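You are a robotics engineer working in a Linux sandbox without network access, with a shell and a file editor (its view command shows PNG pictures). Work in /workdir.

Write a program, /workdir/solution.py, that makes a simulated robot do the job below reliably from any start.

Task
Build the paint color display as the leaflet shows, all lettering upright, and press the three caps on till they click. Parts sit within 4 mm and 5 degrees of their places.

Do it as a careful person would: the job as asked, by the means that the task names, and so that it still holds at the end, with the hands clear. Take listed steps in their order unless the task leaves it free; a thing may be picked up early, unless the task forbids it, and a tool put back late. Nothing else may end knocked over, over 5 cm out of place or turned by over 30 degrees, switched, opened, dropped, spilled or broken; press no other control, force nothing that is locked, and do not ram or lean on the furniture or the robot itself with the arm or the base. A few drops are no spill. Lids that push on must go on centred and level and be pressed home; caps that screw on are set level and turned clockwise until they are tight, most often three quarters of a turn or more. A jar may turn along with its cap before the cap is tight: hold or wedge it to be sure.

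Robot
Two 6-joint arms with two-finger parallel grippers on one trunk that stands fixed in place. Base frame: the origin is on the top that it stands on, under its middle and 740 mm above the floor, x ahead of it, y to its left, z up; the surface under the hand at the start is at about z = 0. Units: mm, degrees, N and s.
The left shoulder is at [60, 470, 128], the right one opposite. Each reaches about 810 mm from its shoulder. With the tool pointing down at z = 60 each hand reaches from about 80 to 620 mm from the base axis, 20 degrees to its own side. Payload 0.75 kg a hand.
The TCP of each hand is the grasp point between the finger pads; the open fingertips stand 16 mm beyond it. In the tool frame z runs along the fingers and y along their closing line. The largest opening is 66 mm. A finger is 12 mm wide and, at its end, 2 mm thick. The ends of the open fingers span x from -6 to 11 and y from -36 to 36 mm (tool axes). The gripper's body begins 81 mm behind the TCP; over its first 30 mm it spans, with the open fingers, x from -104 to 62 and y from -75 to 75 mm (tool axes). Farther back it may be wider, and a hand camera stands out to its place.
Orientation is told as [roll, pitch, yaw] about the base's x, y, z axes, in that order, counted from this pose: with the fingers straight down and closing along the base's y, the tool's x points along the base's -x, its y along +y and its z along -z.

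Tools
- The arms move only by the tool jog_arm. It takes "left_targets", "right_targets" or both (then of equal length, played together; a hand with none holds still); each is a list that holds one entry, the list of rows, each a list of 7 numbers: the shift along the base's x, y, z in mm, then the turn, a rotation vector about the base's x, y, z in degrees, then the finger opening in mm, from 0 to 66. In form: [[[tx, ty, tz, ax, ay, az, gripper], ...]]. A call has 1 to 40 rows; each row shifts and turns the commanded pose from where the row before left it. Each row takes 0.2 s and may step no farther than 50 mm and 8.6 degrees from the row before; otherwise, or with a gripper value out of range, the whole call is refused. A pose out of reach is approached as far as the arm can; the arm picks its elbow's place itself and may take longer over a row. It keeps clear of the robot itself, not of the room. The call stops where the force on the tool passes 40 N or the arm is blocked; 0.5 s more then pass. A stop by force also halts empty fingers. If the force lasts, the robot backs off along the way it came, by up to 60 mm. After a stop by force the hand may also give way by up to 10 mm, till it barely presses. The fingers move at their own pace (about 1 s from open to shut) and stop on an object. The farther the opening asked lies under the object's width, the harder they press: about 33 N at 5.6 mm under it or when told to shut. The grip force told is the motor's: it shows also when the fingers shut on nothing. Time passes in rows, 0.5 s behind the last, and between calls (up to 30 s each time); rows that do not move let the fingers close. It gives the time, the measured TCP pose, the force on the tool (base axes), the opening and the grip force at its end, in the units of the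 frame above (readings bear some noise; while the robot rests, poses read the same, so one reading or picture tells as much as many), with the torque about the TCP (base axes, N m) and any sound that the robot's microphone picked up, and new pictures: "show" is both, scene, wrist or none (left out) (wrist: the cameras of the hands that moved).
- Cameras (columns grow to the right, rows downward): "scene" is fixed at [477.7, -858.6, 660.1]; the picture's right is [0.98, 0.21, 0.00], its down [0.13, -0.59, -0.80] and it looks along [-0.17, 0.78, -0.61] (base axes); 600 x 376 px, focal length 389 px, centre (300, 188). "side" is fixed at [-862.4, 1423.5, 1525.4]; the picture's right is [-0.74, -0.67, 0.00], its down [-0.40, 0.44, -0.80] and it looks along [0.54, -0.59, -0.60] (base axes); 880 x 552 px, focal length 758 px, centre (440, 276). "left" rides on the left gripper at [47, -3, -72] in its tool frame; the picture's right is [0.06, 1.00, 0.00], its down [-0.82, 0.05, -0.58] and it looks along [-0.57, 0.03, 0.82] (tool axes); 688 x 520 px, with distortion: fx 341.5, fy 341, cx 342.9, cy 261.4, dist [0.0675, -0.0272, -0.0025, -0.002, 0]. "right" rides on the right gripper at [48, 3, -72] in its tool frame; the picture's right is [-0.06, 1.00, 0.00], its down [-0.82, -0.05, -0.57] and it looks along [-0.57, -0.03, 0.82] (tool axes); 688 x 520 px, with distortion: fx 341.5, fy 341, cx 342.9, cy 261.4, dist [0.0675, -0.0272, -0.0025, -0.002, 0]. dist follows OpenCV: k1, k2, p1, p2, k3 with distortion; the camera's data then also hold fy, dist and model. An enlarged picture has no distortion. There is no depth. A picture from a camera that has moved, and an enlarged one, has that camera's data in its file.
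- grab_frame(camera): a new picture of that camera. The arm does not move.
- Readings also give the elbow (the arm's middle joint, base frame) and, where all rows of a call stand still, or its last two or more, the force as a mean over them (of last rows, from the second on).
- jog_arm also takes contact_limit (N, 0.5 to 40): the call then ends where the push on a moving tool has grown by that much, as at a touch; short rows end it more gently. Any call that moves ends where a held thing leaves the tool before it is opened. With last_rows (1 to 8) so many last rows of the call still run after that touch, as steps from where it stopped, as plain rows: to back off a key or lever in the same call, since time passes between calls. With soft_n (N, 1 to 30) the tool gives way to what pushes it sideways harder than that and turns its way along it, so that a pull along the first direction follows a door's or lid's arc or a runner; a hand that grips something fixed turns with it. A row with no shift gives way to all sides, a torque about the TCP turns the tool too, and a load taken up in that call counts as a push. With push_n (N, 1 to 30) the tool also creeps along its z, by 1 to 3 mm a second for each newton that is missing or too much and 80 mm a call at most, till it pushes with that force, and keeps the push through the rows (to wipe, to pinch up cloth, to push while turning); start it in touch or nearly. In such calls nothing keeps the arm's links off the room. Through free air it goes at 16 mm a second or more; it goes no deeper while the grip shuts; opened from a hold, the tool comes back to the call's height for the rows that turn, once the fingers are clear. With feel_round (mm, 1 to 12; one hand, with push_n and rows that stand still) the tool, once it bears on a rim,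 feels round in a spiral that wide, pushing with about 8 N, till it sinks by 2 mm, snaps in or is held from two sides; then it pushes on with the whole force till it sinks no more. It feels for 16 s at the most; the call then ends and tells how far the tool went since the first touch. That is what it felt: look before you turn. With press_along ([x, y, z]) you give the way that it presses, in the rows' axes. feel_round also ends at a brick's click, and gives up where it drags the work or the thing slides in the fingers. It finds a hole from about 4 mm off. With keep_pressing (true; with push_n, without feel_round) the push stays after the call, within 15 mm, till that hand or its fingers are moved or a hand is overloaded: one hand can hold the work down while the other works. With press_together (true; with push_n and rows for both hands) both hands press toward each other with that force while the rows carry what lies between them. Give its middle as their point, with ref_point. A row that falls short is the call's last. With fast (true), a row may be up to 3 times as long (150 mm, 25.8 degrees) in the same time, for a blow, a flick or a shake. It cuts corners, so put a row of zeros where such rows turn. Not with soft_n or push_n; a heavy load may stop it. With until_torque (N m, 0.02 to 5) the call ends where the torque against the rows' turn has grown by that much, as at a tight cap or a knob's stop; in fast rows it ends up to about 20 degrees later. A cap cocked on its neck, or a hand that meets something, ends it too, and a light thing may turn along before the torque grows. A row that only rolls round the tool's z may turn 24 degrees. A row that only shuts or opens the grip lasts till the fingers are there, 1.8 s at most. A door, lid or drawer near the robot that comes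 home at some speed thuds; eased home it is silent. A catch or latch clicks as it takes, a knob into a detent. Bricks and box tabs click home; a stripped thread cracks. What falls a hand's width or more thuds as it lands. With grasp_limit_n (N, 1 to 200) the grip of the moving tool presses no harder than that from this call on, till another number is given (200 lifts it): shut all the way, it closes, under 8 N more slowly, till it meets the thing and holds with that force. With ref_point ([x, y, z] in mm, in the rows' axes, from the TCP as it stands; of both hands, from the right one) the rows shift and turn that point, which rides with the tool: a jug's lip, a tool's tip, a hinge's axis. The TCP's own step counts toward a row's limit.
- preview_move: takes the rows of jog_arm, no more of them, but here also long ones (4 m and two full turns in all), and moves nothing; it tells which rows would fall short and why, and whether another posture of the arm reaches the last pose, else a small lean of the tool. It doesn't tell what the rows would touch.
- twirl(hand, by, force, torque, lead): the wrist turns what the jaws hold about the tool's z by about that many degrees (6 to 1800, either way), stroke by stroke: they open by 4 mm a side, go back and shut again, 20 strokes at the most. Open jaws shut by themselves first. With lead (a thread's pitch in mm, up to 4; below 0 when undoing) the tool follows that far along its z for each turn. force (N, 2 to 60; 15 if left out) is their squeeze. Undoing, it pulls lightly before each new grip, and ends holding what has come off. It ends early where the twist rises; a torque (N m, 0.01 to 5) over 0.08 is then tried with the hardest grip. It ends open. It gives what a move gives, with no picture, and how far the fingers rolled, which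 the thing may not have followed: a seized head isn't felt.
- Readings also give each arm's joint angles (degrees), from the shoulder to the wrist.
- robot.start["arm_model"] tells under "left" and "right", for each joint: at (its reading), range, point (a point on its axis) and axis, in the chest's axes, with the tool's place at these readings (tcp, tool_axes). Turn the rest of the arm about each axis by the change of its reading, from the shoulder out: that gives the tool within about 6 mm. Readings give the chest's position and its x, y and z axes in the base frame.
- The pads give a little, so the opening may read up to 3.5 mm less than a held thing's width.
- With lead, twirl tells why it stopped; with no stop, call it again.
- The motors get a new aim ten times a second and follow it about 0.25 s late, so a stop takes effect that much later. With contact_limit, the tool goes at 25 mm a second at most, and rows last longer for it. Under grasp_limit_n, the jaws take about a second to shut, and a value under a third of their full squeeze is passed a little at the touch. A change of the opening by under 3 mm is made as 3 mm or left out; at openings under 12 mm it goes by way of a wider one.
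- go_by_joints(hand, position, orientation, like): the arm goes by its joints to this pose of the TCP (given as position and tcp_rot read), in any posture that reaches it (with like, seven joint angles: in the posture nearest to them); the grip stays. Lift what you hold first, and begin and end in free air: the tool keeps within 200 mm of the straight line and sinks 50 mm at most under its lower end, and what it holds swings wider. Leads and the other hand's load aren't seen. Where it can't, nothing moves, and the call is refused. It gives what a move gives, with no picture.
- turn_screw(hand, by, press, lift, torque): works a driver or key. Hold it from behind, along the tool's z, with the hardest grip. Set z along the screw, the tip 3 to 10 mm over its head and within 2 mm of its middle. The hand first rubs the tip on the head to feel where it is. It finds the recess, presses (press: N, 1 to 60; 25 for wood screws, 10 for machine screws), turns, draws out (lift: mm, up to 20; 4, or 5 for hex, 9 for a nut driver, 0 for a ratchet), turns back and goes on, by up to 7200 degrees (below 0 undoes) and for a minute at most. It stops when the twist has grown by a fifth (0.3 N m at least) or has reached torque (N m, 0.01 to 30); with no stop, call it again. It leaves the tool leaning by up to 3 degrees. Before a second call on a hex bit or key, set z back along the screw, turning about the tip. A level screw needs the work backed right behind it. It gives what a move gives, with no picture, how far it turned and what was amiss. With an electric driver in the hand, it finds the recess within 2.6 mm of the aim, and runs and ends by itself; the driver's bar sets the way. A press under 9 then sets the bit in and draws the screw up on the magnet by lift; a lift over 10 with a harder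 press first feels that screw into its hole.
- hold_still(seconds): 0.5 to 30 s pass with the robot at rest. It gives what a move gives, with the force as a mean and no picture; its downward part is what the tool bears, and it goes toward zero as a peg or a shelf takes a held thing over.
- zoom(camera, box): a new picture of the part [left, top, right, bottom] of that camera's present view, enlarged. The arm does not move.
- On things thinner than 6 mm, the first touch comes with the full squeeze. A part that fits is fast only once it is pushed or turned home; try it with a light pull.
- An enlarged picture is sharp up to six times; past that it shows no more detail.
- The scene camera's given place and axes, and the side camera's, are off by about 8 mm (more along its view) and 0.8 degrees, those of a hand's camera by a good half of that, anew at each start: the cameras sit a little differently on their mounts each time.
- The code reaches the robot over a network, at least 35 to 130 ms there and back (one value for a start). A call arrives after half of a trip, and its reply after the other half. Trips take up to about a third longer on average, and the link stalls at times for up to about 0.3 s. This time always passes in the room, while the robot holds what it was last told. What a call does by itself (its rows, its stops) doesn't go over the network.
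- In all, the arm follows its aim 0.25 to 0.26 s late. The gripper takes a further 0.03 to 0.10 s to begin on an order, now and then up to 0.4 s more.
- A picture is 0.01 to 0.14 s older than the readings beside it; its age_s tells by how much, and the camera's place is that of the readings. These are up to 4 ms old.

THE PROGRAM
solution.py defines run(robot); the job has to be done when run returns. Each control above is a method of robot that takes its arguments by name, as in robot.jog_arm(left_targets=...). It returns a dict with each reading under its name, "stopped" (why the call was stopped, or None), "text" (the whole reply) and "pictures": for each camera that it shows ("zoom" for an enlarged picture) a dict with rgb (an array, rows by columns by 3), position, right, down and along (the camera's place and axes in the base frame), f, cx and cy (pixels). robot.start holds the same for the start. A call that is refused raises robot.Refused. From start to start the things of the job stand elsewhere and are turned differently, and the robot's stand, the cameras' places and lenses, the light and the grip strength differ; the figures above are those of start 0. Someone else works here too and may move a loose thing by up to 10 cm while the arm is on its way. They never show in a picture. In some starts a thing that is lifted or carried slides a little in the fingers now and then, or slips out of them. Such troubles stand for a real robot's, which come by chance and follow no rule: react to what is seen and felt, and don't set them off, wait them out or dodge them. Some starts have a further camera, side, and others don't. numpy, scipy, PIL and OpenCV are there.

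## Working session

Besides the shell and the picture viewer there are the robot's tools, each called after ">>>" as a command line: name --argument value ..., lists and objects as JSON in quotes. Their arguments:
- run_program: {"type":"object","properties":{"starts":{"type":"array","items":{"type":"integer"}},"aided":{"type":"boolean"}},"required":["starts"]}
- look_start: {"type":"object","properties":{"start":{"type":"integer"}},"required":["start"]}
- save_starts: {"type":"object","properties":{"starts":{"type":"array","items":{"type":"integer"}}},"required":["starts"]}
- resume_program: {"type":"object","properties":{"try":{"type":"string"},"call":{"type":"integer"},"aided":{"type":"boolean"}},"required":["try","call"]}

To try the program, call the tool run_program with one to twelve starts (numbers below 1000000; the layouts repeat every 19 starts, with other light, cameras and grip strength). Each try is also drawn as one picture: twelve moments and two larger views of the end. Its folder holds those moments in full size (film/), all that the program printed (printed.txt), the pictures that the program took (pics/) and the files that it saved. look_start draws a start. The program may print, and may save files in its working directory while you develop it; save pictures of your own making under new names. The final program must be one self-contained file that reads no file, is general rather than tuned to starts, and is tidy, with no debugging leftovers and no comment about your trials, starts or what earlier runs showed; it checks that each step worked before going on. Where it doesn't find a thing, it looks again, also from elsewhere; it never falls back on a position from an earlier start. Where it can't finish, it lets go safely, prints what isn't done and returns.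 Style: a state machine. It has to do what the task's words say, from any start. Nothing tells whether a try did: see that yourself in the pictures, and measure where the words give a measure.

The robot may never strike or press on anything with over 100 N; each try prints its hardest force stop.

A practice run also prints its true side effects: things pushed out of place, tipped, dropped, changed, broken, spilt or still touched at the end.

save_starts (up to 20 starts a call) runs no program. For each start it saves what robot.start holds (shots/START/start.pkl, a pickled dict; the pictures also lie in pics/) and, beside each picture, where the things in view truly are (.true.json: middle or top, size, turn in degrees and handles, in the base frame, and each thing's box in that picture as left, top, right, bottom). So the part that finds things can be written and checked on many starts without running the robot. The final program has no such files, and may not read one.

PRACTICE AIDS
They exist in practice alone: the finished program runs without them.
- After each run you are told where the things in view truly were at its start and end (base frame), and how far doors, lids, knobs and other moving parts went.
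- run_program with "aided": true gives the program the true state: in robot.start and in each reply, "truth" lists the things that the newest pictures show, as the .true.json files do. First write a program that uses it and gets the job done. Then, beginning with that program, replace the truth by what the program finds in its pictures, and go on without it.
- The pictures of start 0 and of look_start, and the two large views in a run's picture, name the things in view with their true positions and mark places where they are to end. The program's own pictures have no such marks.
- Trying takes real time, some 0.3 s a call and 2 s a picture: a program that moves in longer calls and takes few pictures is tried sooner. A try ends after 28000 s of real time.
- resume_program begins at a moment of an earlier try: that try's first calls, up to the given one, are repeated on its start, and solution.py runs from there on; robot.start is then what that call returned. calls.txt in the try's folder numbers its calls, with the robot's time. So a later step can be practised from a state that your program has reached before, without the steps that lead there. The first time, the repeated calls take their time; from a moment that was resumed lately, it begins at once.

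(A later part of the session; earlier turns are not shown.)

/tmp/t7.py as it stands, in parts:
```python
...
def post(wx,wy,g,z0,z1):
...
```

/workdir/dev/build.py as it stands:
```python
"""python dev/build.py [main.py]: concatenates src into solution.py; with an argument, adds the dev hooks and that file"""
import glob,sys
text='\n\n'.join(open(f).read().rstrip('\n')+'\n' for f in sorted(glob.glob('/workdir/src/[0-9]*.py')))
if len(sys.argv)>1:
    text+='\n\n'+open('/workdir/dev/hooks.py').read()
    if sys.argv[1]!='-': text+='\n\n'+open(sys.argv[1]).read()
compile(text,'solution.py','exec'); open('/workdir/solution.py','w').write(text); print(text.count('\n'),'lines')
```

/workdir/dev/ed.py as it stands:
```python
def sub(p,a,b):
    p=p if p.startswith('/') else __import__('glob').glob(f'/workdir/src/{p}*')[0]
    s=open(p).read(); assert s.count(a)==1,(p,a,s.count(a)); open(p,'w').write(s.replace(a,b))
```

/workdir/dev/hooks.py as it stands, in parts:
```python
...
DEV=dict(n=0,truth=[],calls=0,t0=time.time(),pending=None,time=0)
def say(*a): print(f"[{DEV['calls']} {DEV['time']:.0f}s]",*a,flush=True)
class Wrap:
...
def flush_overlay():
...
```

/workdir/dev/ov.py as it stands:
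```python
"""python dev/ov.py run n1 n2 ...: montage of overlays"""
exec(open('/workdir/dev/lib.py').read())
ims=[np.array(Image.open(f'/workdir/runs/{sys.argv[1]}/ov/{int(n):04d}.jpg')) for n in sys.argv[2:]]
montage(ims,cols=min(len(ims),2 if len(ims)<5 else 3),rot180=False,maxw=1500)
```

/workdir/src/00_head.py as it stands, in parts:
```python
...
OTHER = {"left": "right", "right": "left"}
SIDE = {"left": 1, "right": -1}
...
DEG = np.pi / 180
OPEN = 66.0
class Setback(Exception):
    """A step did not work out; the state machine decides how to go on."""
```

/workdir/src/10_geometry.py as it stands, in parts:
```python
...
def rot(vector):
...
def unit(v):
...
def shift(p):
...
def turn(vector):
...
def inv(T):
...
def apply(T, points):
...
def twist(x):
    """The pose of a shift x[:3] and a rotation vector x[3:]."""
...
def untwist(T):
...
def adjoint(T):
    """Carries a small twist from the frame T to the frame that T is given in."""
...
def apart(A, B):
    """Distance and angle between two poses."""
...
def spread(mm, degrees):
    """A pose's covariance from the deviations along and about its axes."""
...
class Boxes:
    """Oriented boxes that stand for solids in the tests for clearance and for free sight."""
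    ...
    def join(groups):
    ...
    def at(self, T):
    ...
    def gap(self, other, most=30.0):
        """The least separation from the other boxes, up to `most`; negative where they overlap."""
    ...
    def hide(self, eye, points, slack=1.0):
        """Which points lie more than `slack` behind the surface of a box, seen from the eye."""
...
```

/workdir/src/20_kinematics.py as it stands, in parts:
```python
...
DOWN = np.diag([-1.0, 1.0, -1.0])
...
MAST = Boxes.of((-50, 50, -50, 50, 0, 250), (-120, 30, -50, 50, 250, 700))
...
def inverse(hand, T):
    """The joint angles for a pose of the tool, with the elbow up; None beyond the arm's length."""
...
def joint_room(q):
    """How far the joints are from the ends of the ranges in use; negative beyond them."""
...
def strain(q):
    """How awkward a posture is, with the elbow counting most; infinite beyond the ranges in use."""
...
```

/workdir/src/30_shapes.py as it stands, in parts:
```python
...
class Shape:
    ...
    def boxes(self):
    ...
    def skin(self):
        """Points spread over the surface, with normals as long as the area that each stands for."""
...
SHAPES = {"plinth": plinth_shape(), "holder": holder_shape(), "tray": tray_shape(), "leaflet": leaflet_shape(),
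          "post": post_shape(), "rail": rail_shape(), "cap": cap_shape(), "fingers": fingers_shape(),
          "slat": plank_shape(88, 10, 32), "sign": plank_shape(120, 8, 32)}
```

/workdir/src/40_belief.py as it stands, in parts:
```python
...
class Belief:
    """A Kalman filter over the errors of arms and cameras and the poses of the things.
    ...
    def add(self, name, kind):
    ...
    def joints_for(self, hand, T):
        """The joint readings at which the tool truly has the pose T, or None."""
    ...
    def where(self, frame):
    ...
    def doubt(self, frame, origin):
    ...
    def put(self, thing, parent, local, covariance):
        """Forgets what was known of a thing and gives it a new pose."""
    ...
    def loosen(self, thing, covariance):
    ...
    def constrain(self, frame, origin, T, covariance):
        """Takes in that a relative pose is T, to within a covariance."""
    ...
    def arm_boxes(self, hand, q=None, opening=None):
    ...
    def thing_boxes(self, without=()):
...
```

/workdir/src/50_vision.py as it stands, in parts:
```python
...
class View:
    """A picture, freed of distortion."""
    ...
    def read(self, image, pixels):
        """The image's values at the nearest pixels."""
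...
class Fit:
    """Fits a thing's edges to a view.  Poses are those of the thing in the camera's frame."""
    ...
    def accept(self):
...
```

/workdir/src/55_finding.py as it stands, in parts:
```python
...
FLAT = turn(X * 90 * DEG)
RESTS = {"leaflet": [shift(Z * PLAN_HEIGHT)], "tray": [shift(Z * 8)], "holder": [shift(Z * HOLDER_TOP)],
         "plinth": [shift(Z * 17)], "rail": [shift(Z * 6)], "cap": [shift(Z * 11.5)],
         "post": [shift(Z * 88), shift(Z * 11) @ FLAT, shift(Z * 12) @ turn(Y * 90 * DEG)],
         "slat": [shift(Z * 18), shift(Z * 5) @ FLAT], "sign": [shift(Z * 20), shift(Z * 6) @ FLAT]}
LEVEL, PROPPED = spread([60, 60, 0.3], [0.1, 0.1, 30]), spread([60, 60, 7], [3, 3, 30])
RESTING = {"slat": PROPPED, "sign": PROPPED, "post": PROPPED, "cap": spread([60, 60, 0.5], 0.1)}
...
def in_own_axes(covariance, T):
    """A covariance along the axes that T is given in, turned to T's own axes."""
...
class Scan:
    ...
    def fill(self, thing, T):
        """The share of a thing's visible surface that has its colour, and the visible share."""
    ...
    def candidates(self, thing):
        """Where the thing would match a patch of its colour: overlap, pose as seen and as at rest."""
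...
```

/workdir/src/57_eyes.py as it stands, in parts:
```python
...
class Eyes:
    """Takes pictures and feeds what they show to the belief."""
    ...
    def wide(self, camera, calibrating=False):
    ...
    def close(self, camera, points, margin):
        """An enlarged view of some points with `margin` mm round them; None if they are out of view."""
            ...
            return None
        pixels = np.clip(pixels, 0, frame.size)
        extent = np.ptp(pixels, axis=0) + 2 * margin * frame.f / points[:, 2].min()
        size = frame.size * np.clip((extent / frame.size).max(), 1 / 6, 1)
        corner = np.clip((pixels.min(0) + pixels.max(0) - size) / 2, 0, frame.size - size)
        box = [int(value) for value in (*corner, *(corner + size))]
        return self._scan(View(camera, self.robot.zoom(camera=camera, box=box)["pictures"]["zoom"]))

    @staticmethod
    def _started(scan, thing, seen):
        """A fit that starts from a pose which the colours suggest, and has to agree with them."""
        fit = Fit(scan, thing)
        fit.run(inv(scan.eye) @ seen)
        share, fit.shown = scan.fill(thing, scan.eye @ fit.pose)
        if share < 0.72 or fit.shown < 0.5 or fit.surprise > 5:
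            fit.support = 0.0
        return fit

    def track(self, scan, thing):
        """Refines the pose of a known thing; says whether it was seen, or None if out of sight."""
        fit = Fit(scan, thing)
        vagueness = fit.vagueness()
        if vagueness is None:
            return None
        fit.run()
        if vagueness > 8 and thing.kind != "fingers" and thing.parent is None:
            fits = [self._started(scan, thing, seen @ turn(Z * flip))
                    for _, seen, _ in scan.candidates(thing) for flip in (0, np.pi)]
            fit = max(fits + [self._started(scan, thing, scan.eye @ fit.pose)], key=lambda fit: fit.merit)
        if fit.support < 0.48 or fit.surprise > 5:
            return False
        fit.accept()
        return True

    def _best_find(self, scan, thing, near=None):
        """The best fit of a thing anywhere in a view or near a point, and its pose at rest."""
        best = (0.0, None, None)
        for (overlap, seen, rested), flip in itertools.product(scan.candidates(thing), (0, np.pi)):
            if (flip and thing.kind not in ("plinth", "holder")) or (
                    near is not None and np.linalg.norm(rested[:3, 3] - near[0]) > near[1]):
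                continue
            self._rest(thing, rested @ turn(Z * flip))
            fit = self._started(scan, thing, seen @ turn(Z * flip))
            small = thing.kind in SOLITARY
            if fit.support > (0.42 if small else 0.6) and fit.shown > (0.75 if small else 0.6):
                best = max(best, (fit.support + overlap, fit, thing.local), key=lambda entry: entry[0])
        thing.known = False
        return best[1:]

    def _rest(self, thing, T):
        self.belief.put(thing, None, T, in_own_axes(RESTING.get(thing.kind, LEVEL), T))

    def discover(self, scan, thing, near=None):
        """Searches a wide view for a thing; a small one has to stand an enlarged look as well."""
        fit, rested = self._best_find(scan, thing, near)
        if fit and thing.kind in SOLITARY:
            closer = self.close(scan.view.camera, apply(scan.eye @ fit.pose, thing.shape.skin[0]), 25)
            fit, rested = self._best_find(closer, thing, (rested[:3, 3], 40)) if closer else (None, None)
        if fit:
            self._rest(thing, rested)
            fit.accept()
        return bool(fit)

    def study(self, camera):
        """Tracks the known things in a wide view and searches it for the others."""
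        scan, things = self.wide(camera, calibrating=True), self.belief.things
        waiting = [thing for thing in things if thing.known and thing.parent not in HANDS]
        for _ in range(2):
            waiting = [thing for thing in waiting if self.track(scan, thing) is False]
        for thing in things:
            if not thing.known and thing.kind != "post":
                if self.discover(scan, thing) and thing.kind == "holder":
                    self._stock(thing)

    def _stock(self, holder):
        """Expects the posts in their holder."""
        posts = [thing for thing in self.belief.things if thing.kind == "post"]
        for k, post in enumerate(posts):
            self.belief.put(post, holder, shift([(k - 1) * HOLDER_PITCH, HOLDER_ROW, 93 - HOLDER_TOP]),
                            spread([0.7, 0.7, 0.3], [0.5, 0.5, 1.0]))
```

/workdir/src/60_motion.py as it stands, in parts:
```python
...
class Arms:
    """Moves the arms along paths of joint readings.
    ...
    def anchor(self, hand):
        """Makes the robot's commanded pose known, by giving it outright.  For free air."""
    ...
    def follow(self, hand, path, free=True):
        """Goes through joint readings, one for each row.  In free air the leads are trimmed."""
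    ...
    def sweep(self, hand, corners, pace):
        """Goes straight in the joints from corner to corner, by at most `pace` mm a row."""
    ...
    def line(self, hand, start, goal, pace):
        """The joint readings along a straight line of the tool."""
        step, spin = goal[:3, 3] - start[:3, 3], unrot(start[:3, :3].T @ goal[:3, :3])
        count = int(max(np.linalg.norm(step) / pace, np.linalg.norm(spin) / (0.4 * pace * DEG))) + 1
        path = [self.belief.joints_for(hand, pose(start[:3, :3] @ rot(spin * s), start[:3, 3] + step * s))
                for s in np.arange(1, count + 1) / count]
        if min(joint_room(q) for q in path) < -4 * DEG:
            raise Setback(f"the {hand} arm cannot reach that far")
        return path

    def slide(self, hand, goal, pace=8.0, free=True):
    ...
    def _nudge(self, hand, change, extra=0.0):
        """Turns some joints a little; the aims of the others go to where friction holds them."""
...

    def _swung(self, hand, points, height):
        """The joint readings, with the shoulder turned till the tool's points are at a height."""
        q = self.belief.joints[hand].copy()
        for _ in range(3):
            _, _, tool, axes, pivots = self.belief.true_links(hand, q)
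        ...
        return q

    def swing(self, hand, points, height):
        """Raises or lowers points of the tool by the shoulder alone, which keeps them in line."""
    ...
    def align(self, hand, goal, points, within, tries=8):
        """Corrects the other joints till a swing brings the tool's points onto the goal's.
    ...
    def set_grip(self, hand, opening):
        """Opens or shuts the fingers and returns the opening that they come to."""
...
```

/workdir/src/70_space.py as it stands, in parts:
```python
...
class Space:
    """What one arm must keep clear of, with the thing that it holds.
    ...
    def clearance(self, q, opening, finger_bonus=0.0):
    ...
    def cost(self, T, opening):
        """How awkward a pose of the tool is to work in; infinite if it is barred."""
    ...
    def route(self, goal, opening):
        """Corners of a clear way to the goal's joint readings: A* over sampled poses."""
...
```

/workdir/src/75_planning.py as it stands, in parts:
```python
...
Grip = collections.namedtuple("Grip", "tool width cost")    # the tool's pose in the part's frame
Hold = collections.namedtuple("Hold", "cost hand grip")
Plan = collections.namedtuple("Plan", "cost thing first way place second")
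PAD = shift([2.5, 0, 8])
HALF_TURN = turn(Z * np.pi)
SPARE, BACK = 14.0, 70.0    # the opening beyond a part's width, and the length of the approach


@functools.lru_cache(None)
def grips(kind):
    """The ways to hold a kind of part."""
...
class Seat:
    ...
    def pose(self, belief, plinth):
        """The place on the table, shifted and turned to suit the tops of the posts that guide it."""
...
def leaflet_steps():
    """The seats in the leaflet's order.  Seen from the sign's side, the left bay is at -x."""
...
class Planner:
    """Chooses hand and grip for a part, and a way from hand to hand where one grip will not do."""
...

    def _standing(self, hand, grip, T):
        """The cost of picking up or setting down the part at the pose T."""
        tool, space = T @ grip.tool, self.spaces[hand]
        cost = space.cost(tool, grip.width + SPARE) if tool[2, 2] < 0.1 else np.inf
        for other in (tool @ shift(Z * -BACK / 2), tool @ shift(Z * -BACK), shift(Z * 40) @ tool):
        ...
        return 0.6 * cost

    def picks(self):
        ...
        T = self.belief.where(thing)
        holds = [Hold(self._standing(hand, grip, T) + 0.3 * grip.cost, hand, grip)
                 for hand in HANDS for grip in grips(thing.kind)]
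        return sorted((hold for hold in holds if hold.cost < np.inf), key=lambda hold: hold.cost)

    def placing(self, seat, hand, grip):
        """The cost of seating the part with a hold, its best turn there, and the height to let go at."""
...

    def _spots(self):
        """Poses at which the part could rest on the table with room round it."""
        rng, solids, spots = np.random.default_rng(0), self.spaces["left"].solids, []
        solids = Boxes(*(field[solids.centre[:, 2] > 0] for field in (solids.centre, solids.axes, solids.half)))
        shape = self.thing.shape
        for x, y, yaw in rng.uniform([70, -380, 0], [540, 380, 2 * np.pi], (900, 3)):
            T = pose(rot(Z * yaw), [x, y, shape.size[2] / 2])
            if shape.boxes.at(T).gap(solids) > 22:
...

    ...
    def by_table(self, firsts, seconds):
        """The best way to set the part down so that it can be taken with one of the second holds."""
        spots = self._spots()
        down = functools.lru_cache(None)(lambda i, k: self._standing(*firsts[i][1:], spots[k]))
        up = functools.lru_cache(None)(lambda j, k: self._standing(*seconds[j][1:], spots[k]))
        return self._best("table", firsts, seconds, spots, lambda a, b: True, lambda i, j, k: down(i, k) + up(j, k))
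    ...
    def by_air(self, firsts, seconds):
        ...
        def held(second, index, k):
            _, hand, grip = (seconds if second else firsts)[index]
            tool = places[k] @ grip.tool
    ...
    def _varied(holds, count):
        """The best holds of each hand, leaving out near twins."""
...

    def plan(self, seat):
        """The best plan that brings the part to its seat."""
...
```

```bash
cd /workdir; python - <<'E'
exec(open('/workdir/dev/ed.py').read())
# ---- planner: skewed picks, rests by grip, setting aside
sub('75','''Hold = collections.namedtuple("Hold", "cost hand grip")''','''Hold = collections.namedtuple("Hold", "cost hand grip skew", defaults=[np.eye(4)])''')
sub('75','''SPARE, BACK = 14.0, 70.0    # the opening beyond a part's width, and the length of the approach
''','''SPARE, BACK = 14.0, 70.0    # the opening beyond a part's width, and the length of the approach
SKEWS = [PAD @ turn(axis * angle * DEG) @ inv(PAD) for axis in (X, Z) for angle in (-12, 12)]
''')
sub('75','''    def _standing(self, hand, grip, T):
        """The cost of picking up or setting down the part at the pose T."""
        tool, space = T @ grip.tool, self.spaces[hand]
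''','''    def _standing(self, hold, T):
        """The cost of picking up or setting down the part at the pose T."""
        grip, space = hold.grip, self.spaces[hold.hand]
        tool = T @ grip.tool
''')
sub('75','''        holds = [Hold(self._standing(hand, grip, T) + 0.3 * grip.cost, hand, grip)
                 for hand in HANDS for grip in grips(thing.kind)]
        return''','''        holds = [Hold(self._standing(Hold(0, hand, grip), T) + 0.3 * grip.cost, hand, grip)
                 for hand in HANDS for grip in grips(thing.kind)]
        if min(hold.cost for hold in holds) > 2.0 and thing.kind != "post":
            holds += [Hold(self._standing(Hold(0, hand, grip._replace(tool=grip.tool @ skew)), T)
                           + 0.3 * grip.cost + 1.0, hand, grip, skew)
                      for hand in HANDS for grip in grips(thing.kind) for skew in SKEWS]
        return''')
sub('75','''    def _spots(self):
        """Poses at which the part could rest on the table with room round it."""''','''    def _spots(self, grip):
        """Poses at which the part, as a grip holds it, could rest on the table with room round it."""''')
sub('75','''        shape = self.thing.shape
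        for x, y, yaw''','''        shape, rest = self.thing.shape, RESTS[self.thing.kind][0] if self.thing.kind == "cap" else None
        rest = (shift(Z * shape.size[2] / 2) if abs(grip.tool[2, 1]) < 0.7 else
                shift(Z * shape.size[1] / 2) @ (FLAT if grip.tool[1, 2] < 0 else inv(FLAT)))
        for x, y, yaw''')
sub('75','''shape, rest = self.thing.shape, RESTS[self.thing.kind][0] if self.thing.kind == "cap" else None''','shape = self.thing.shape')
sub('75','T = pose(rot(Z * yaw), [x, y, shape.size[2] / 2])','T = pose(rot(Z * yaw), [x, y, 0]) @ rest')
sub('75','spots = self._spots()','spots = self._spots(firsts[0].grip)')
sub('75','self._standing(*firsts[i][1:], spots[k])','self._standing(firsts[i], spots[k])')
sub('75','self._standing(*seconds[j][1:], spots[k])','self._standing(seconds[j], spots[k])')
sub('75','''            _, hand, grip = (seconds if second else firsts)[index]''','''            _, hand, grip, _ = (seconds if second else firsts)[index]''')
sub('75','''    def plan(self, seat):''','''    def aside(self):
        """The best plan that puts the part down where it is in nobody's way."""
        picks = self._varied(self.picks(), 12)
        if not picks:
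            return Plan(np.inf, self.thing, None, "table", None, None)
        return self.by_table(picks, [Hold(grip.cost, hand, grip) for hand in HANDS
                                     for grip in grips(self.thing.kind) if grip.cost in (0.0, 1.0)])

    def plan(self, seat):''')
# ---- motion
sub('60','''    def _swung(''','''    def relax(self, hand):
        self._nudge(hand, np.zeros(6))

    def _swung(''')
# ---- eyes
s=open('/workdir/src/57_eyes.py').read()
a=s.index('    @staticmethod\n    def _started'); b=s.index('    def _best_find')
s=s[:a]+'''    @staticmethod
    def _started(scan, thing, seen, slack=0.0):
        """A fit that starts from a pose which the colours suggest, and has to agree with them."""
        fit = Fit(scan, thing, slack)
        fit.run(inv(scan.eye) @ seen)
        share, fit.shown = scan.fill(thing, scan.eye @ fit.pose)
        if share < 0.72 or fit.shown < 0.5 or fit.surprise > 5:
            fit.support = 0.0
        return fit

    def _from_colours(self, scan, thing, slack=0.0):
        return [self._started(scan, thing, seen @ turn(Z * flip), slack)
                for _, seen, _ in scan.candidates(thing) for flip in (0, np.pi)]

    def track(self, scan, thing, slack=None):
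        """Refines the pose of a known thing; says whether it was seen, or None if out of sight.

        With slack, a poor fit gives way to a clearly better one that far off.
        """
        fit = Fit(scan, thing)
        vagueness = fit.vagueness()
        if vagueness is None:
            return None
        fit.run()
        if vagueness > 8 and thing.kind != "fingers" and thing.parent is None:
            fit = max(self._from_colours(scan, thing) + [self._started(scan, thing, scan.eye @ fit.pose)],
                      key=lambda fit: fit.merit)
        if fit.surprise > 5:
            fit.support = 0.0
        if slack is not None and fit.support < 0.75:
            loose = Fit(scan, thing, slack)
            loose.run()
            rivals = [self._started(scan, thing, scan.eye @ loose.pose, slack)]
            rivals += self._from_colours(scan, thing, slack) if thing.parent is None else []
            rival = max(rivals, key=lambda fit: fit.merit)
            if rival.support > max(fit.support + 0.13, 0.58):
                fit = rival
        if fit.support < 0.48:
            return False
        fit.accept()
        return True

    def review(self, scan, thing):
        """Tracks a thing that may have been shoved on the table or have slid in the fingers."""
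        if thing.parent in HANDS:
            return self.track(scan, thing, in_own_axes(spread([6, 0.3, 6], [0.5, 10, 0.5]), thing.local))
        if thing.parent is None:
            shoved = spread([45, 45, 0.3], [0.1, 0.1, 25]) + RESTING.get(thing.kind, LEVEL) * np.diag([0, 0, 1, 1, 1, 0])
            return self.track(scan, thing, in_own_axes(shoved, thing.local))
        return self.track(scan, thing)

    def settle(self, thing):
        """Takes in that a small part with nothing else under it rests flat on the table."""
        T = thing.local
        axis = abs(T[2, :3]).argmax()
        rested = pose(rot(np.cross(T[:3, axis] * np.sign(T[2, axis]), Z)) @ T[:3, :3],
                      [*T[:2, 3], thing.shape.size[axis] / 2])
        if thing.shape.boxes.at(rested).gap(self.belief.thing_boxes([thing])) > 1 and apart(T, rested)[1] < 9 * DEG:
            self.belief.constrain(thing, None, rested, in_own_axes(LEVEL, rested))

'''+s[b:]
a=s.index('    def study'); b=s.index('    def _stock')
s=s[:a]+'''    def study(self, camera, calibrating=False):
        """Tracks the known things in a wide view and searches it for the others."""
        scan, things = self.wide(camera, calibrating), self.belief.things
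        waiting = [thing for thing in things if thing.known and thing.parent not in HANDS]
        waiting = [thing for thing in waiting if (self.review if thing.kind == "rail" else self.track)(scan, thing) is False]
        unseen = [thing for thing in waiting if self.review(scan, thing) is False]
        for thing in things:
            if not thing.known and thing.kind != "post":
                if self.discover(scan, thing) and thing.kind == "holder":
                    self._stock(thing)
        return scan, unseen

'''+s[b:]
open('/workdir/src/57_eyes.py','w').write(s)
E
cat > src/80_skills.py <<'E'
# ---------------------------------------------------------------------------- skills

SURVEY = [(220, 60, 300, 10, 0), (330, 130, 290, 8, 0), (120, 170, 300, 12, -80), (130, 290, 310, 22, 0),
          (280, 300, 300, 15, 0), (260, 500, 300, 17, 20), (430, 470, 280, 14, 0), (430, 280, 270, 5, 0)]
PARK = {hand: pose(DOWN, [250, 430 * SIDE[hand], 300]) for hand in HANDS}


class Skills:
    """The things that the robot can do; each raises a Setback where it does not work out."""

    def __init__(self, robot):
        self.belief = belief = Belief(robot.start)
        self.plinth = belief.add("plinth", "plinth")
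        for name in ("tray", "holder", "leaflet"):
            belief.add(name, name)
        self.seats = leaflet_steps()
        for seat in sorted(self.seats, key=lambda seat: -SHAPES[seat.kind].size.max()):
            belief.add(seat.name, seat.kind)
        self.arms, self.eyes = Arms(robot, belief), Eyes(robot, belief)
        self.fixed_cameras = [camera for camera in belief.camera if camera not in HANDS]

    def held(self, hand):
        return next((thing for thing in self.belief.things if thing.parent == hand), None)

    # -- getting about

    def go(self, hand, T):
        """Takes a clear way to a pose of the tool."""
        belief, goal = self.belief, self.belief.joints_for(hand, T)
        if joint_room(goal) < -3 * DEG:
            raise Setback(f"the {hand} arm cannot reach that far")
        if abs(goal - belief.joints[hand]).max() < 0.5 * DEG:
            return
        try:
            corners = Space(belief, hand).route(goal, belief.opening[hand])
        except Setback:
            if T is PARK[hand] or self.held(OTHER[hand]):
                raise
            self.go(OTHER[hand], PARK[OTHER[hand]])
            corners = Space(belief, hand).route(goal, belief.opening[hand])
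        self.arms.anchor(hand)
        self.arms.sweep(hand, corners, 30 if self.held(hand) else 45)
        self.arms.relax(hand)

    def park(self):
        for hand in sorted(HANDS, key=lambda hand: -self.belief.tool(hand)[1, 3] * SIDE[hand]):
            self.go(hand, PARK[hand])

    def _reach_boxes(self, hand, poses, opening):
        joints = [self.belief.joints_for(hand, T) for T in poses]
        return Boxes.join(self.belief.arm_boxes(hand, q, opening) for q in joints if q is not None)

    def make_room(self, hand, poses):
        """Parks the idle arm if it is close to where the other one is going to work."""
        other = OTHER[hand]
        if not self.held(other) and self._reach_boxes(hand, poses, OPEN).gap(self.belief.arm_boxes(other), 60) < 60:
            self.go(other, PARK[other])

    def withdraw(self, hand, thing):
        """Backs the opened fingers away from a thing, by the way that leaves most room."""
        belief, tool = self.belief, self.belief.tool(hand)
        space, best = Space(belief, hand), (-np.inf, None)
        for way in (-tool[:3, 2], Z, unit(Z - tool[:3, 2])):
            path = [belief.joints_for(hand, shift(way * far) @ tool) for far in (8, 16, 25, 35, 45)]
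            if min(joint_room(q) for q in path) > -3 * DEG:
                rooms = [space.clearance(q, belief.opening[hand]) for q in path]
                best = max(best, (min(rooms) + 0.3 * min(rooms[-1], 15), way), key=lambda entry: entry[0])
        if best[1] is None:
            raise Setback(f"the {hand} arm cannot back away from the {thing.name}")
        self.arms.slide(hand, shift(best[1] * 45) @ tool, 8, free=False)

    # -- looking

    def survey(self, rng=None):
        """Looks over the table with all cameras; with a generator, from other poses till all is found."""
        belief = self.belief
        self.park()
        for hand in ("right", "left"):
            self.arms.set_grip(hand, OPEN)
            for place in SURVEY:
                x, y, z, pitch, yaw = place if rng is None else rng.normal(place, [30, 30, 10, 6, 25])
                T = pose(rot(Z * yaw * SIDE[hand] * DEG) @ rot(Y * pitch * DEG) @ DOWN, [x, y * SIDE[hand], z])
                if rng is not None and all(thing.known for thing in belief.things):
                    break
                if Space(belief, hand).cost(T, OPEN) < np.inf:
                    self.go(hand, T)
                    self.eyes.study(hand, calibrating=True)
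            self.go(hand, PARK[hand])
        for camera in self.fixed_cameras:
            self.eyes.study(camera, calibrating=True)

    def _viewpoint(self, hand, points, weak, more):
        """A pose from which a hand's camera sees the points, as far as can be across a direction."""
        belief, target, options = self.belief, points.mean(0), []
        screens = Boxes.join([belief.thing_boxes(), belief.arm_boxes(OTHER[hand]), MAST])
        for azimuth, elevation, far in itertools.product(np.arange(0, 360, 20) * DEG, np.array([12, 28, 45, 62]) * DEG,
                                                         (200, 270, 360, 470)):
            ray = -rot(Z * azimuth) @ rot(Y * -elevation) @ X
            eye, level = target - far * ray, unit(np.cross(Z, ray))
            shown = 1 - screens.hide(eye, points, 16).mean()
            worth = shown ** 2 * (1.1 - (ray @ weak) ** 2) * 450 / (far + 250)
            for slant, roll in itertools.product((12 * DEG, 27 * DEG), np.arange(0, 360, 60) * DEG):
                R = rot(ray * roll) @ np.c_[np.cross(level, ray), level, ray] @ rot(Y * slant)
                T = pose(R, eye - R @ belief.mount[hand][:3, 3])
                q = inverse(hand, T)
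                if joint_room(q) > 4 * DEG:
                    options.append((worth - 0.03 * (strain(q) + abs(q - belief.joints[hand]).max()), T))
        space = Space(belief, hand, more=more)
        for _, T in sorted(options, key=lambda option: -option[0])[:400]:
            q = belief.joints_for(hand, T)
            if joint_room(q) > 0 and space.clearance(q, OPEN) > 22:
                yield T

    def watch(self, hand, points, weak, more=()):
        """Brings a hand's camera to bear on some points; says whether that could be done."""
        for T in itertools.islice(self._viewpoint(hand, points, weak, more), 0, 12, 3):
            try:
                Space(self.belief, hand).route(self.belief.joints_for(hand, T), OPEN)
            except Setback:
                continue
            self.arms.grip[hand] = OPEN
            self.go(hand, T)
            return True
        return False

    def _tip_doubt(self, seat, thing):
        """The covariance of a held part's tips against its guides, along the table's axes."""
        R, total = self.belief.where(thing)[:3, :3], np.zeros((3, 3))
        guides = [post.thing for post in seat.posts] or [self.plinth]
        for tip, guide in zip(seat.tips, (guides[0], guides[-1])):
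            J = R @ adjoint(shift(-tip))[:3]
            total += J @ self.belief.doubt(thing, guide) @ J.T / len(seat.tips)
        return total

    def _mouths(self, seat):
        return apply(shift(Z * seat.entry) @ seat.pose(self.belief, self.plinth), seat.tips)

    def sight(self, camera, seat, thing):
        """Measures a held part and its guides in enlarged views; says whether the part was seen."""
        belief, eyes, seen = self.belief, self.eyes, False
        T, mouths = belief.where(thing), self._mouths(seat)
        cuts = [np.vstack([apply(T, thing.shape.skin[0]), mouths])]
        if thing.kind == "post" and camera in HANDS:
            cuts.append(np.vstack([apply(T, seat.tips), mouths]))
        for points in cuts:
            scan = eyes.close(camera, points, 28)
            if scan:
                for other in belief.things:
                    if other is self.plinth or other.parent is self.plinth and other.kind in ("post", "rail"):
                        eyes.track(scan, other)
                seen |= bool(eyes.review(scan, thing))
        return seen

    def measure(self, hand, seat, thing, more):
        """Looks from several sides till a held part is well known against its guides."""
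        belief, watcher = self.belief, OTHER[hand]
        seen = sum(self.sight(camera, seat, thing) for camera in self.fixed_cameras[:1])
        for attempt in range(4):
            sizes, ways = np.linalg.eigh(self._tip_doubt(seat, thing) * np.outer([1, 1, 0.5], [1, 1, 0.5]))
            if attempt >= 2 and sizes[-1] < 0.25 ** 2:
                break
            points = np.vstack([apply(belief.where(thing), seat.tips), self._mouths(seat)])
            if self.watch(watcher, points, ways[:, -1], more):
                seen += self.sight(watcher, seat, thing)
        if not seen:
            raise Setback(f"the {seat.name} is not seen in the {hand} hand")

    # -- handling

    def inspect(self, hand, thing, tool):
        """Looks at a part from behind the tool's pose for taking it."""
        belief, eyes, back = self.belief, self.eyes, tool @ shift(Z * -BACK)
        self.make_room(hand, [tool, back])
        q, space = belief.joints_for(hand, back), Space(belief, hand)
        opening = next((wide for wide in (OPEN, 50.0) if q is not None and space.clearance(q, wide) > 10), 38.0)
        if opening < belief.opening[hand] - 1:
            self.arms.set_grip(hand, opening)
        self.go(hand, back)
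        if opening > belief.opening[hand] + 1:
            self.arms.set_grip(hand, opening)
        if thing.parent in HANDS:
            belief.loosen(thing, in_own_axes(spread([1.5, 0.1, 1.5], [0.2, 2.5, 0.2]), thing.local))
            seen = eyes.review(eyes.wide(hand), thing)
        else:
            scan, unseen = eyes.study(hand)
            seen = thing not in unseen and eyes.review(scan, thing)
        scan = eyes.close(hand, apply(belief.where(thing), thing.shape.skin[0]), 15)
        if not (scan and eyes.track(scan, thing) or seen):
            thing.known = thing.parent is not None
            raise Setback(f"the {thing.name} is not where it was")
        if thing.parent is None:
            eyes.settle(thing)

    def take(self, thing, hold):
        """Grips a part that stands somewhere or is in the other hand; says False if it has moved."""
        belief, arms, hand, grip = self.belief, self.arms, hold.hand, hold.grip
        planned, giver = belief.where(thing) @ grip.tool @ hold.skew, thing.parent
        self.inspect(hand, thing, planned)
        tool = belief.where(thing) @ grip.tool @ hold.skew
        far, turned = apart(planned, tool)
        if far > 14 or turned > 12 * DEG:
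            return False
        arms.set_grip(hand, min(grip.width + SPARE, OPEN))
        arms.follow(hand, arms.line(hand, belief.tool(hand), tool @ shift(Z * -35), 10)
                    + arms.line(hand, tool @ shift(Z * -35), shift(Z * 4) @ tool, 5))
        if apart(belief.tool(hand), shift(Z * 4) @ tool)[0] > 7:
            arms.slide(hand, tool @ shift(Z * -BACK), free=False)
            raise Setback(f"the {hand} hand met something on its way to the {thing.name}")
        arms.align(hand, tool, PAD[None, :3, 3], 1.2, tries=3)
        arms.swing(hand, PAD[None, :3, 3], (tool @ PAD)[2, 3])
        local = inv(belief.tool(hand) @ inv(hold.skew)) @ belief.where(thing)
        width = arms.set_grip(hand, 0.0)
        if not grip.width - 4.5 < width < grip.width + 2:
            arms.set_grip(hand, min(grip.width + SPARE, OPEN))
            arms.slide(hand, tool @ shift(Z * -BACK), free=False)
            raise Setback(f"the fingers missed the {thing.name}: {width:.1f} mm")
        self._hold(thing, hand, local, grip)
        if giver in HANDS:
            arms.set_grip(giver, min(belief.opening[giver] + SPARE, OPEN))
            arms.slide(giver, belief.tool(giver) @ shift(Z * -50), 8, free=False)
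        else:
            arms.slide(hand, shift(Z * 38) @ tool, 5, free=False)
        return True

    def _hold(self, thing, hand, local, grip):
        """The fingers have centred and squared the part between them."""
        miss = untwist(local @ grip.tool) * [1, 0, 1, 0, 1, 0]
        loose = spread([1.0, 0.15, 1.0], [0.4, 2.0, 0.4])
        local = twist(miss) @ inv(grip.tool)
        self.belief.put(thing, hand, local, in_own_axes(loose, local))

    def set_down(self, thing, spot):
        belief, arms, hand = self.belief, self.arms, thing.parent
        tool = spot @ inv(thing.local)
        self.make_room(hand, [tool])
        self.go(hand, shift(Z * 35) @ tool)
        arms.slide(hand, shift(Z * 5) @ tool, 6)
        arms.align(hand, tool, PAD[None, :3, 3], 3.0, tries=2)
        arms.swing(hand, PAD[None, :3, 3], (tool @ PAD)[2, 3] - 3)
        arms.relax(hand)
        rested = shift((belief.where(thing) - spot)[:3, 3] * [1, 1, 0]) @ spot
        arms.set_grip(hand, belief.opening[hand] + SPARE)
        belief.put(thing, None, rested, in_own_axes(spread([2.5, 2.5, 0.3], [0.2, 0.2, 2.5]), rested))
        self.withdraw(hand, thing)

    def insert(self, thing, seat):
        """Brings a held part over its seat, lines it up, lowers it into its guides and lets go."""
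        belief, arms, hand = self.belief, self.arms, thing.parent
        planner = Planner(belief, self.plinth, thing)
        _, spin, release = planner.placing(seat, hand, planner.picks()[0].grip)

        def tool_at(height):
            return shift(Z * height) @ seat.pose(belief, self.plinth) @ spin @ inv(thing.local)

        def tips():
            return apply(thing.local, seat.tips)

        def height():
            return (apply(belief.tool(hand), tips()) - self._mouths(seat))[:, 2].mean() + seat.entry

        def swing_to(goal):
            arms.swing(hand, tips(), self._mouths(seat)[0, 2] - seat.entry + goal)

        poses = [tool_at(h) for h in (seat.clear + 15, release)]
        self.make_room(hand, poses)
        self.go(hand, poses[0])
        belief.loosen(thing, in_own_axes(spread([1.0, 0.05, 1.0], [0.1, 2.0, 0.1]), thing.local))
        self.measure(hand, seat, thing, [self._reach_boxes(hand, poses, OPEN)])
        if seat.clear > seat.entry:
            arms.align(hand, tool_at(seat.clear), tips(), 1.0)
        arms.slide(hand, tool_at(seat.entry + 7), 4)
        arms.align(hand, tool_at(seat.entry), tips(), 0.8)
        self.sight(OTHER[hand], seat, thing)
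        miss = arms.align(hand, tool_at(seat.entry), tips(), 0.45)
        say('aligned', round(miss, 2), 'h', round(height() - seat.entry, 1), 'sd', np.sqrt(np.diag(self._tip_doubt(seat, thing))))
        swing_to(seat.entry - 7)
        say('swung: depth', round(seat.entry - height(), 1))
        self.sight(OTHER[hand], seat, thing)
        say('seen: depth', round(seat.entry - height(), 1), untwist(inv(seat.pose(belief, self.plinth) @ spin) @ belief.where(thing)) / [1, 1, 1, DEG, DEG, DEG])
        if seat.entry - height() < 3:
            raise Setback(f"the {seat.name} did not enter")
        here = belief.tool(hand)
        arms.slide(hand, shift(Z * (release - height() - (0 if release else 4))) @ here, 3, free=False)
        say('down: height', round(height(), 1), 'release', release)
        if seat.kind == "cap":
            self.snap(hand, thing)
        arms.relax(hand)
        arms.set_grip(hand, belief.opening[hand] + 1.5 + seat.play)
        belief.put(thing, self.plinth, inv(belief.where(self.plinth)) @ seat.pose(belief, self.plinth) @ spin,
                   spread([0.5, 0.5, 0.5], [0.7, 0.7, 1.0]))
        self.withdraw(hand, thing)

    def snap(self, hand, thing):
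        pass
E
cat > src/90_job.py <<'E'
# ---------------------------------------------------------------------------- the state machine

class Job:
    """Each state is a method that does one step and returns the next state."""

    def __init__(self, robot):
        self.robot, self.skills = robot, Skills(robot)
        self.belief, self.plinth, self.seats = self.skills.belief, self.skills.plinth, self.skills.seats
        self.plan, self.setbacks, self.rng = None, 0, np.random.default_rng(0)

    @property
    def seat(self):
        return next((seat for seat in self.seats if seat.thing is None), None)

    def run(self):
        state = self.survey
        while state:
            say('STATE', state.__name__, self.seat and self.seat.name)
            try:
                state = state()
            except (Setback, self.robot.Refused) as trouble:
                print(trouble)
                state = None

    def survey(self):
        self.skills.survey()
        for _ in range(2):
            if not all(thing.known for thing in self.belief.things):
                self.skills.survey(self.rng)
        self.belief.surveyed = True
        return self.choose

    def choose(self):
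        seat = self.seat
        if seat is None:
            return self.finish
        things = [thing for thing in self.belief.things if thing.name == seat.name and thing.parent is not self.plinth]
        things = [thing for thing in things if thing.parent in HANDS] or things
        self.plan = min((Planner(self.belief, self.plinth, thing).plan(seat) for thing in things),
                        key=lambda plan: plan.cost)
        if self.plan.cost == np.inf:
            raise Setback(f"no way to bring the {seat.name} to its place")
        if self.plan.thing.parent not in HANDS:
            return self.pick
        return {"seat": self.insert, "air": self.hand_over, "table": self.set_down}[self.plan.way]

    def pick(self):
        self.skills.take(self.plan.thing, self.plan.first)
        return self.choose

    def hand_over(self):
        plan = self.plan
        self.skills.make_room(plan.first.hand, [plan.place @ plan.first.grip.tool])
        self.skills.go(plan.first.hand, plan.place @ plan.first.grip.tool)
        self.skills.take(plan.thing, plan.second)
        return self.choose

    def set_down(self):
        self.skills.set_down(self.plan.thing, self.plan.place)
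        return self.choose

    def insert(self):
        self.skills.insert(self.plan.thing, self.seat)
        self.seat.thing = self.plan.thing
        return self.choose

    def finish(self):
        self.skills.park()


def run(robot):
    Job(robot).run()
E
cat >> dev/hooks.py <<'E'
def save_job(job):
    """pickles the job's whole state for a resume at this call"""
    sk=job.skills; os.makedirs('state',exist_ok=True); sh={id(v):k for k,v in SHAPES.items()}
    class P(pickle.Pickler):
        def persistent_id(s,o):
            if o is job.robot: return 'robot'
            if id(o) in sh: return 'shape:'+sh[id(o)]
            if o is sk.eyes.frames: return 'frames'
            if o is sk.arms.reading: return 'reading'
            if isinstance(o,type) and o.__name__ in CLASSES: return 'class:'+o.__name__
    def flat(o): return o
    d=dict(job=job,frames={c:dict(f=v.f,centre=v.centre,size=v.size,valid=np.packbits(v.valid)) for c,v in sk.eyes.frames.items()})
    P(open(f"state/{DEV['calls']:04d}.pkl",'wb')).dump(d)
CLASSES={}
def load_job(path,robot):
    frames={}
    class U(pickle.Unpickler):
        def persistent_load(s,k):
            return robot if k=='robot' else frames if k=='frames' else robot.start if k=='reading' else SHAPES[k[6:]] if k.startswith('shape') else globals()[k[6:]]
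    d=U(open(path,'rb')).load()
    for c,v in d['frames'].items():
        w=View.__new__(View); w.camera,w.f,w.centre,w.size=c,v['f'],v['centre'],v['size']; w.valid=np.unpackbits(v['valid'])[:w.size.prod()].reshape(w.size[::-1])>0; frames[c]=w
    return d['job']
E
echo
```

```text
(no output)
```

```bash
cd /workdir; python - <<'E'
exec(open('/workdir/dev/ed.py').read())
sub('90','''        state = self.survey
        while state:
            say('STATE', state.__name__, self.seat and self.seat.name)
            try:
                state = state()
            except (Setback, self.robot.Refused) as trouble:
                print(trouble)
                state = None
''','''        while self.state:
            try:
                self.state = self.state()
            except (Setback, self.robot.Refused) as trouble:
                print(trouble)
                self.state = None
''')
sub('90','''np.random.default_rng(0)
''','''np.random.default_rng(0)
        self.state = self.survey
''')
sub('/workdir/dev/hooks.py','CLASSES={}',"CLASSES={'Job','Skills','Belief','Frame','Arms','Eyes','Seat','Plan','Hold','Grip','Boxes'}")
E
cat > dev/main.py <<'E'
def gd(h):
    if h is None: return ''
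    g=h.grip; T=g.tool@PAD; z=T[:3,2]
    return f"{h.hand[0].upper()}{'E' if abs(g.tool[2,1])>.7 else ''}x{T[0,3]:.0f}p{np.degrees(np.arccos(min(1,abs(z[1] if abs(g.tool[2,1])>.7 else z[2])))):.0f}{'' if np.allclose(h.skew,np.eye(4)) else 'skew'}"
def truth_line(job):
    b=job.belief; pl=[t for t in DEV['truth'] if t['name']=='display plinth']
    if not pl: return
    P=inv(pose(rot(Z*pl[0]['yaw']*DEG),pl[0]['centre'])); out=[]
    for t in DEV['truth']:
        p=apply(P,t['centre'])
        if t is not pl[0] and abs(p[0])<135 and abs(p[1])<50: out.append(f"{t['name'].split()[0]}{np.round(p).astype(int).tolist()}y{(t['yaw']-pl[0]['yaw']+90)%180-90:.0f}t{t.get('tilt',0)}".replace(' ',''))
    say('TRUTH plinth',pl[0]['centre'],pl[0]['yaw'],*out)
def _state(name):
    f=getattr(Job,name)
    @functools.wraps(f)
    def g(self):
        flush_overlay(); n=sum(s.thing is not None for s in self.seats); p=self.plan
        if name=='choose': truth_line(self)
        if n>=STOP and name=='choose': return None
        say('STATE',name,n,self.seat and self.seat.name,*([p.thing.name,f'{p.cost:.1f}',gd(p.first),p.way,gd(p.second)] if name in('pick','insert','hand_over','set_down') else []),f'cpu {time.process_time():.0f}')
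        if name!='survey': save_job(self)
        return f(self)
    setattr(Job,name,g)
for _n in [n for n,f in vars(Job).items() if callable(f) and n not in('run','__init__') and not n.startswith('_')]: _state(_n)
def run(robot):
    robot=Wrap(robot)
    try:
        if RESUME:
            job=load_job(RESUME,robot); DEV['calls']=int(RESUME[-8:-4])
        else: job=Job(robot)
        job.run()
    except Exception:
        import traceback; print(traceback.format_exc())
    flush_overlay(); say('END',f"{time.time()-DEV['t0']:.0f}s wall"); print(' '*2500)
E
cat > dev/b.sh <<'E'
#!/bin/bash
# dev/b.sh [stop] [run call]: dev build
cd /workdir
R=None; [ -n "$2" ] && R="'/workdir/runs/$2/state/$(printf %04d $3).pkl'"
(echo "STOP=${1:-99}; RESUME=$R"; cat dev/main.py) > /tmp/main.py; python dev/build.py /tmp/main.py
E
chmod +x dev/b.sh; dev/b.sh 5
```

```text
2043 lines
```

>>> run_program --starts '[18]' --aided true

```text
start 18: the program ran to its end; ended at 188 s after 114 calls; force stops 0; side effects: none; picture: runs/018_start18/film.png
truly, at the start (base frame, mm): display plinth middle [336.0, 25.0, 17.0], turned -85.0 degrees; title sign middle [525.0, -332.0, 16.0], turned 81.0 degrees; top rail middle [227.0, -30.0, 6.0], turned -89.0 degrees; grooved post middle [313.0, -250.0, 93.0], turned -55.0 degrees; grooved post middle [351.0, -304.0, 93.0], turned -55.0 degrees; grooved post middle [389.0, -357.0, 93.0], turned -55.0 degrees; red sample slat middle [498.0, 288.0, 16.0], turned -81.0 degrees; orange sample slat middle [524.0, 369.0, 16.0], turned -166.0 degrees; yellow sample slat middle [481.0, 111.0, 16.0], turned 34.0 degrees; white sample slat middle [208.0, 277.0, 16.0], turned -168.0 degrees; black sample slat middle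 [173.0, 124.0, 16.0], turned -76.0 degrees; blue sample slat middle [376.0, 266.0, 22.0], turned -90.0 degrees; green sample slat middle [153.0, 359.0, 16.0], turned 19.0 degrees; pink sample slat middle [176.0, -88.0, 16.0], turned -110.0 degrees; china post cap middle [456.0, -53.0, 12.0], turned -91.0 degrees; china post cap middle [163.0, -191.0, 12.0], turned 66.0 degrees
truly, at the end (base frame, mm): display plinth middle [336.0, 25.0, 17.0], turned -85.0 degrees; title sign middle [525.0, -332.0, 16.0], turned 81.0 degrees; top rail middle [227.0, -30.0, 6.0], turned -89.0 degrees; grooved post middle [341.0, 125.0, 99.0], turned 95.0 degrees; grooved post middle [351.0, -304.0, 93.0], turned -55.0 degrees; grooved post middle [389.0, -357.0, 93.0], turned -55.0 degrees; red sample slat middle [498.0, 288.0, 16.0], turned -81.0 degrees; orange sample slat middle [524.0, 369.0, 16.0], turned -166.0 degrees; yellow sample slat middle [481.0, 111.0, 16.0], turned 34.0 degrees; white sample slat middle [208.0, 277.0, 16.0], turned -168.0 degrees; black sample slat middle [173.0, 124.0, 16.0], turned -76.0 degrees; blue sample slat middle [376.0, 266.0, 22.0], turned -90.0 degrees; green sample slat middle [153.0, 359.0, 16.0], turned 19.0 degrees; pink sample slat middle [176.0, -88.0, 16.0], turned -110.0 degrees; china post cap middle [456.0, -53.0, 12.0], turned -91.0 degrees; china post cap middle [163.0, -191.0, 12.0], turned 66.0 degrees
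```

```bash
cd /workdir; sed -n '/STATE choose/,$p' runs/018_start18/printed.txt | cut -c1-250 | head -90
```

```text
[71 106s] STATE choose 0 post cpu 14
[71 106s] STATE pick 0 post post 0.7 Rx0p45 seat  cpu 14
[75 115s]   pic74 right f342 right:0.64/0.2 plinth:0.62/3.7/8.7mm holder:0.75/2.8/3.4mm rail:0.49/1.3/0.5mm post:0.59/2.9/0.7mm !sign:0.08/1.0/0.7mm !pink:0.32/1.6/0.4mm cap:0.53/1.2/1.0mm cap:0.56/1.4/0.3mm !sign:0.00/0.4/8.1mm !pink:0.00/0.1/0.9mm 
[80 126s]   pic75 right f507 post:0.55/1.2/0.1mm
[80 126s] TRUTH plinth [336.0, 25.0, 17.0] -85.0
[80 126s] STATE choose 0 post cpu 15
[80 126s] STATE insert 0 post post 0.1 Rx-1p45 seat  cpu 15
[87 146s]   pic84 scene f2583 !plinth:0.42/2.8/0.8mm post:0.51/4.2/7.0mm
[88 146s]   pic87 left f348 plinth:0.80/0.8/1.3mm post:0.80/3.5/5.8mm
[92 160s]   pic88 left f1040 plinth:0.71/1.2/0.2mm post:0.57/1.7/0.2mm
[93 160s]   pic92 left f398 plinth:0.82/1.7/1.3mm post:0.52/4.2/1.5mm
[101 170s]   pic93 left f1205 plinth:0.78/1.2/0.1mm !post:0.00/1.0/0.8mm
[102 170s]   pic101 left f387 plinth:0.83/0.8/0.2mm post:0.54/0.9/0.3mm
[102 170s] aligned 0.22 h 6.1 sd [0.26 0.39 0.23]
[103 171s] swung: depth 6.7
[104 171s]   pic102 left f1430 plinth:0.68/1.1/0.1mm !post:0.00/0.2/1.1mm
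[105 171s]   pic104 left f384 plinth:0.80/0.6/0.1mm post:0.48/2.5/0.6mm
[105 171s] seen: depth 6.8 [ 0.42 -0.3  17.22  0.22  0.61  0.27]
[106 175s] down: height 0.3 release 0.0
[109 180s]   pic105 left f1430 plinth:0.73/0.6/0.0mm !post:0.00/0.3/0.9mm
[109 180s] TRUTH plinth [336.0, 25.0, 17.0] -85.0 grooved[-99,14,82]y0t0
[109 180s] STATE choose 1 post cpu 19
[109 180s] STATE pick 1 post post 0.2 Rx0p30 seat  cpu 19
[114 188s]   pic113 right f342 right:0.63/0.2 holder:0.80/2.3/3.9mm !post:0.36/1.6/0.4mm post:0.50/2.3/0.7mm sign:0.49/4.2/5.2mm !post:0.37/0.6/0.2mm
the post is not where it was
[114 188s]   pic114 right f606 !post:0.31/1.9/0.4mm
[114 188s] END 133s wall
                                                                                                                                                                                                                                                          
```

```bash
cd /workdir; python dev/ov.py 018_start18 74 87 88 92 93 113
```

```text
(no output)
```

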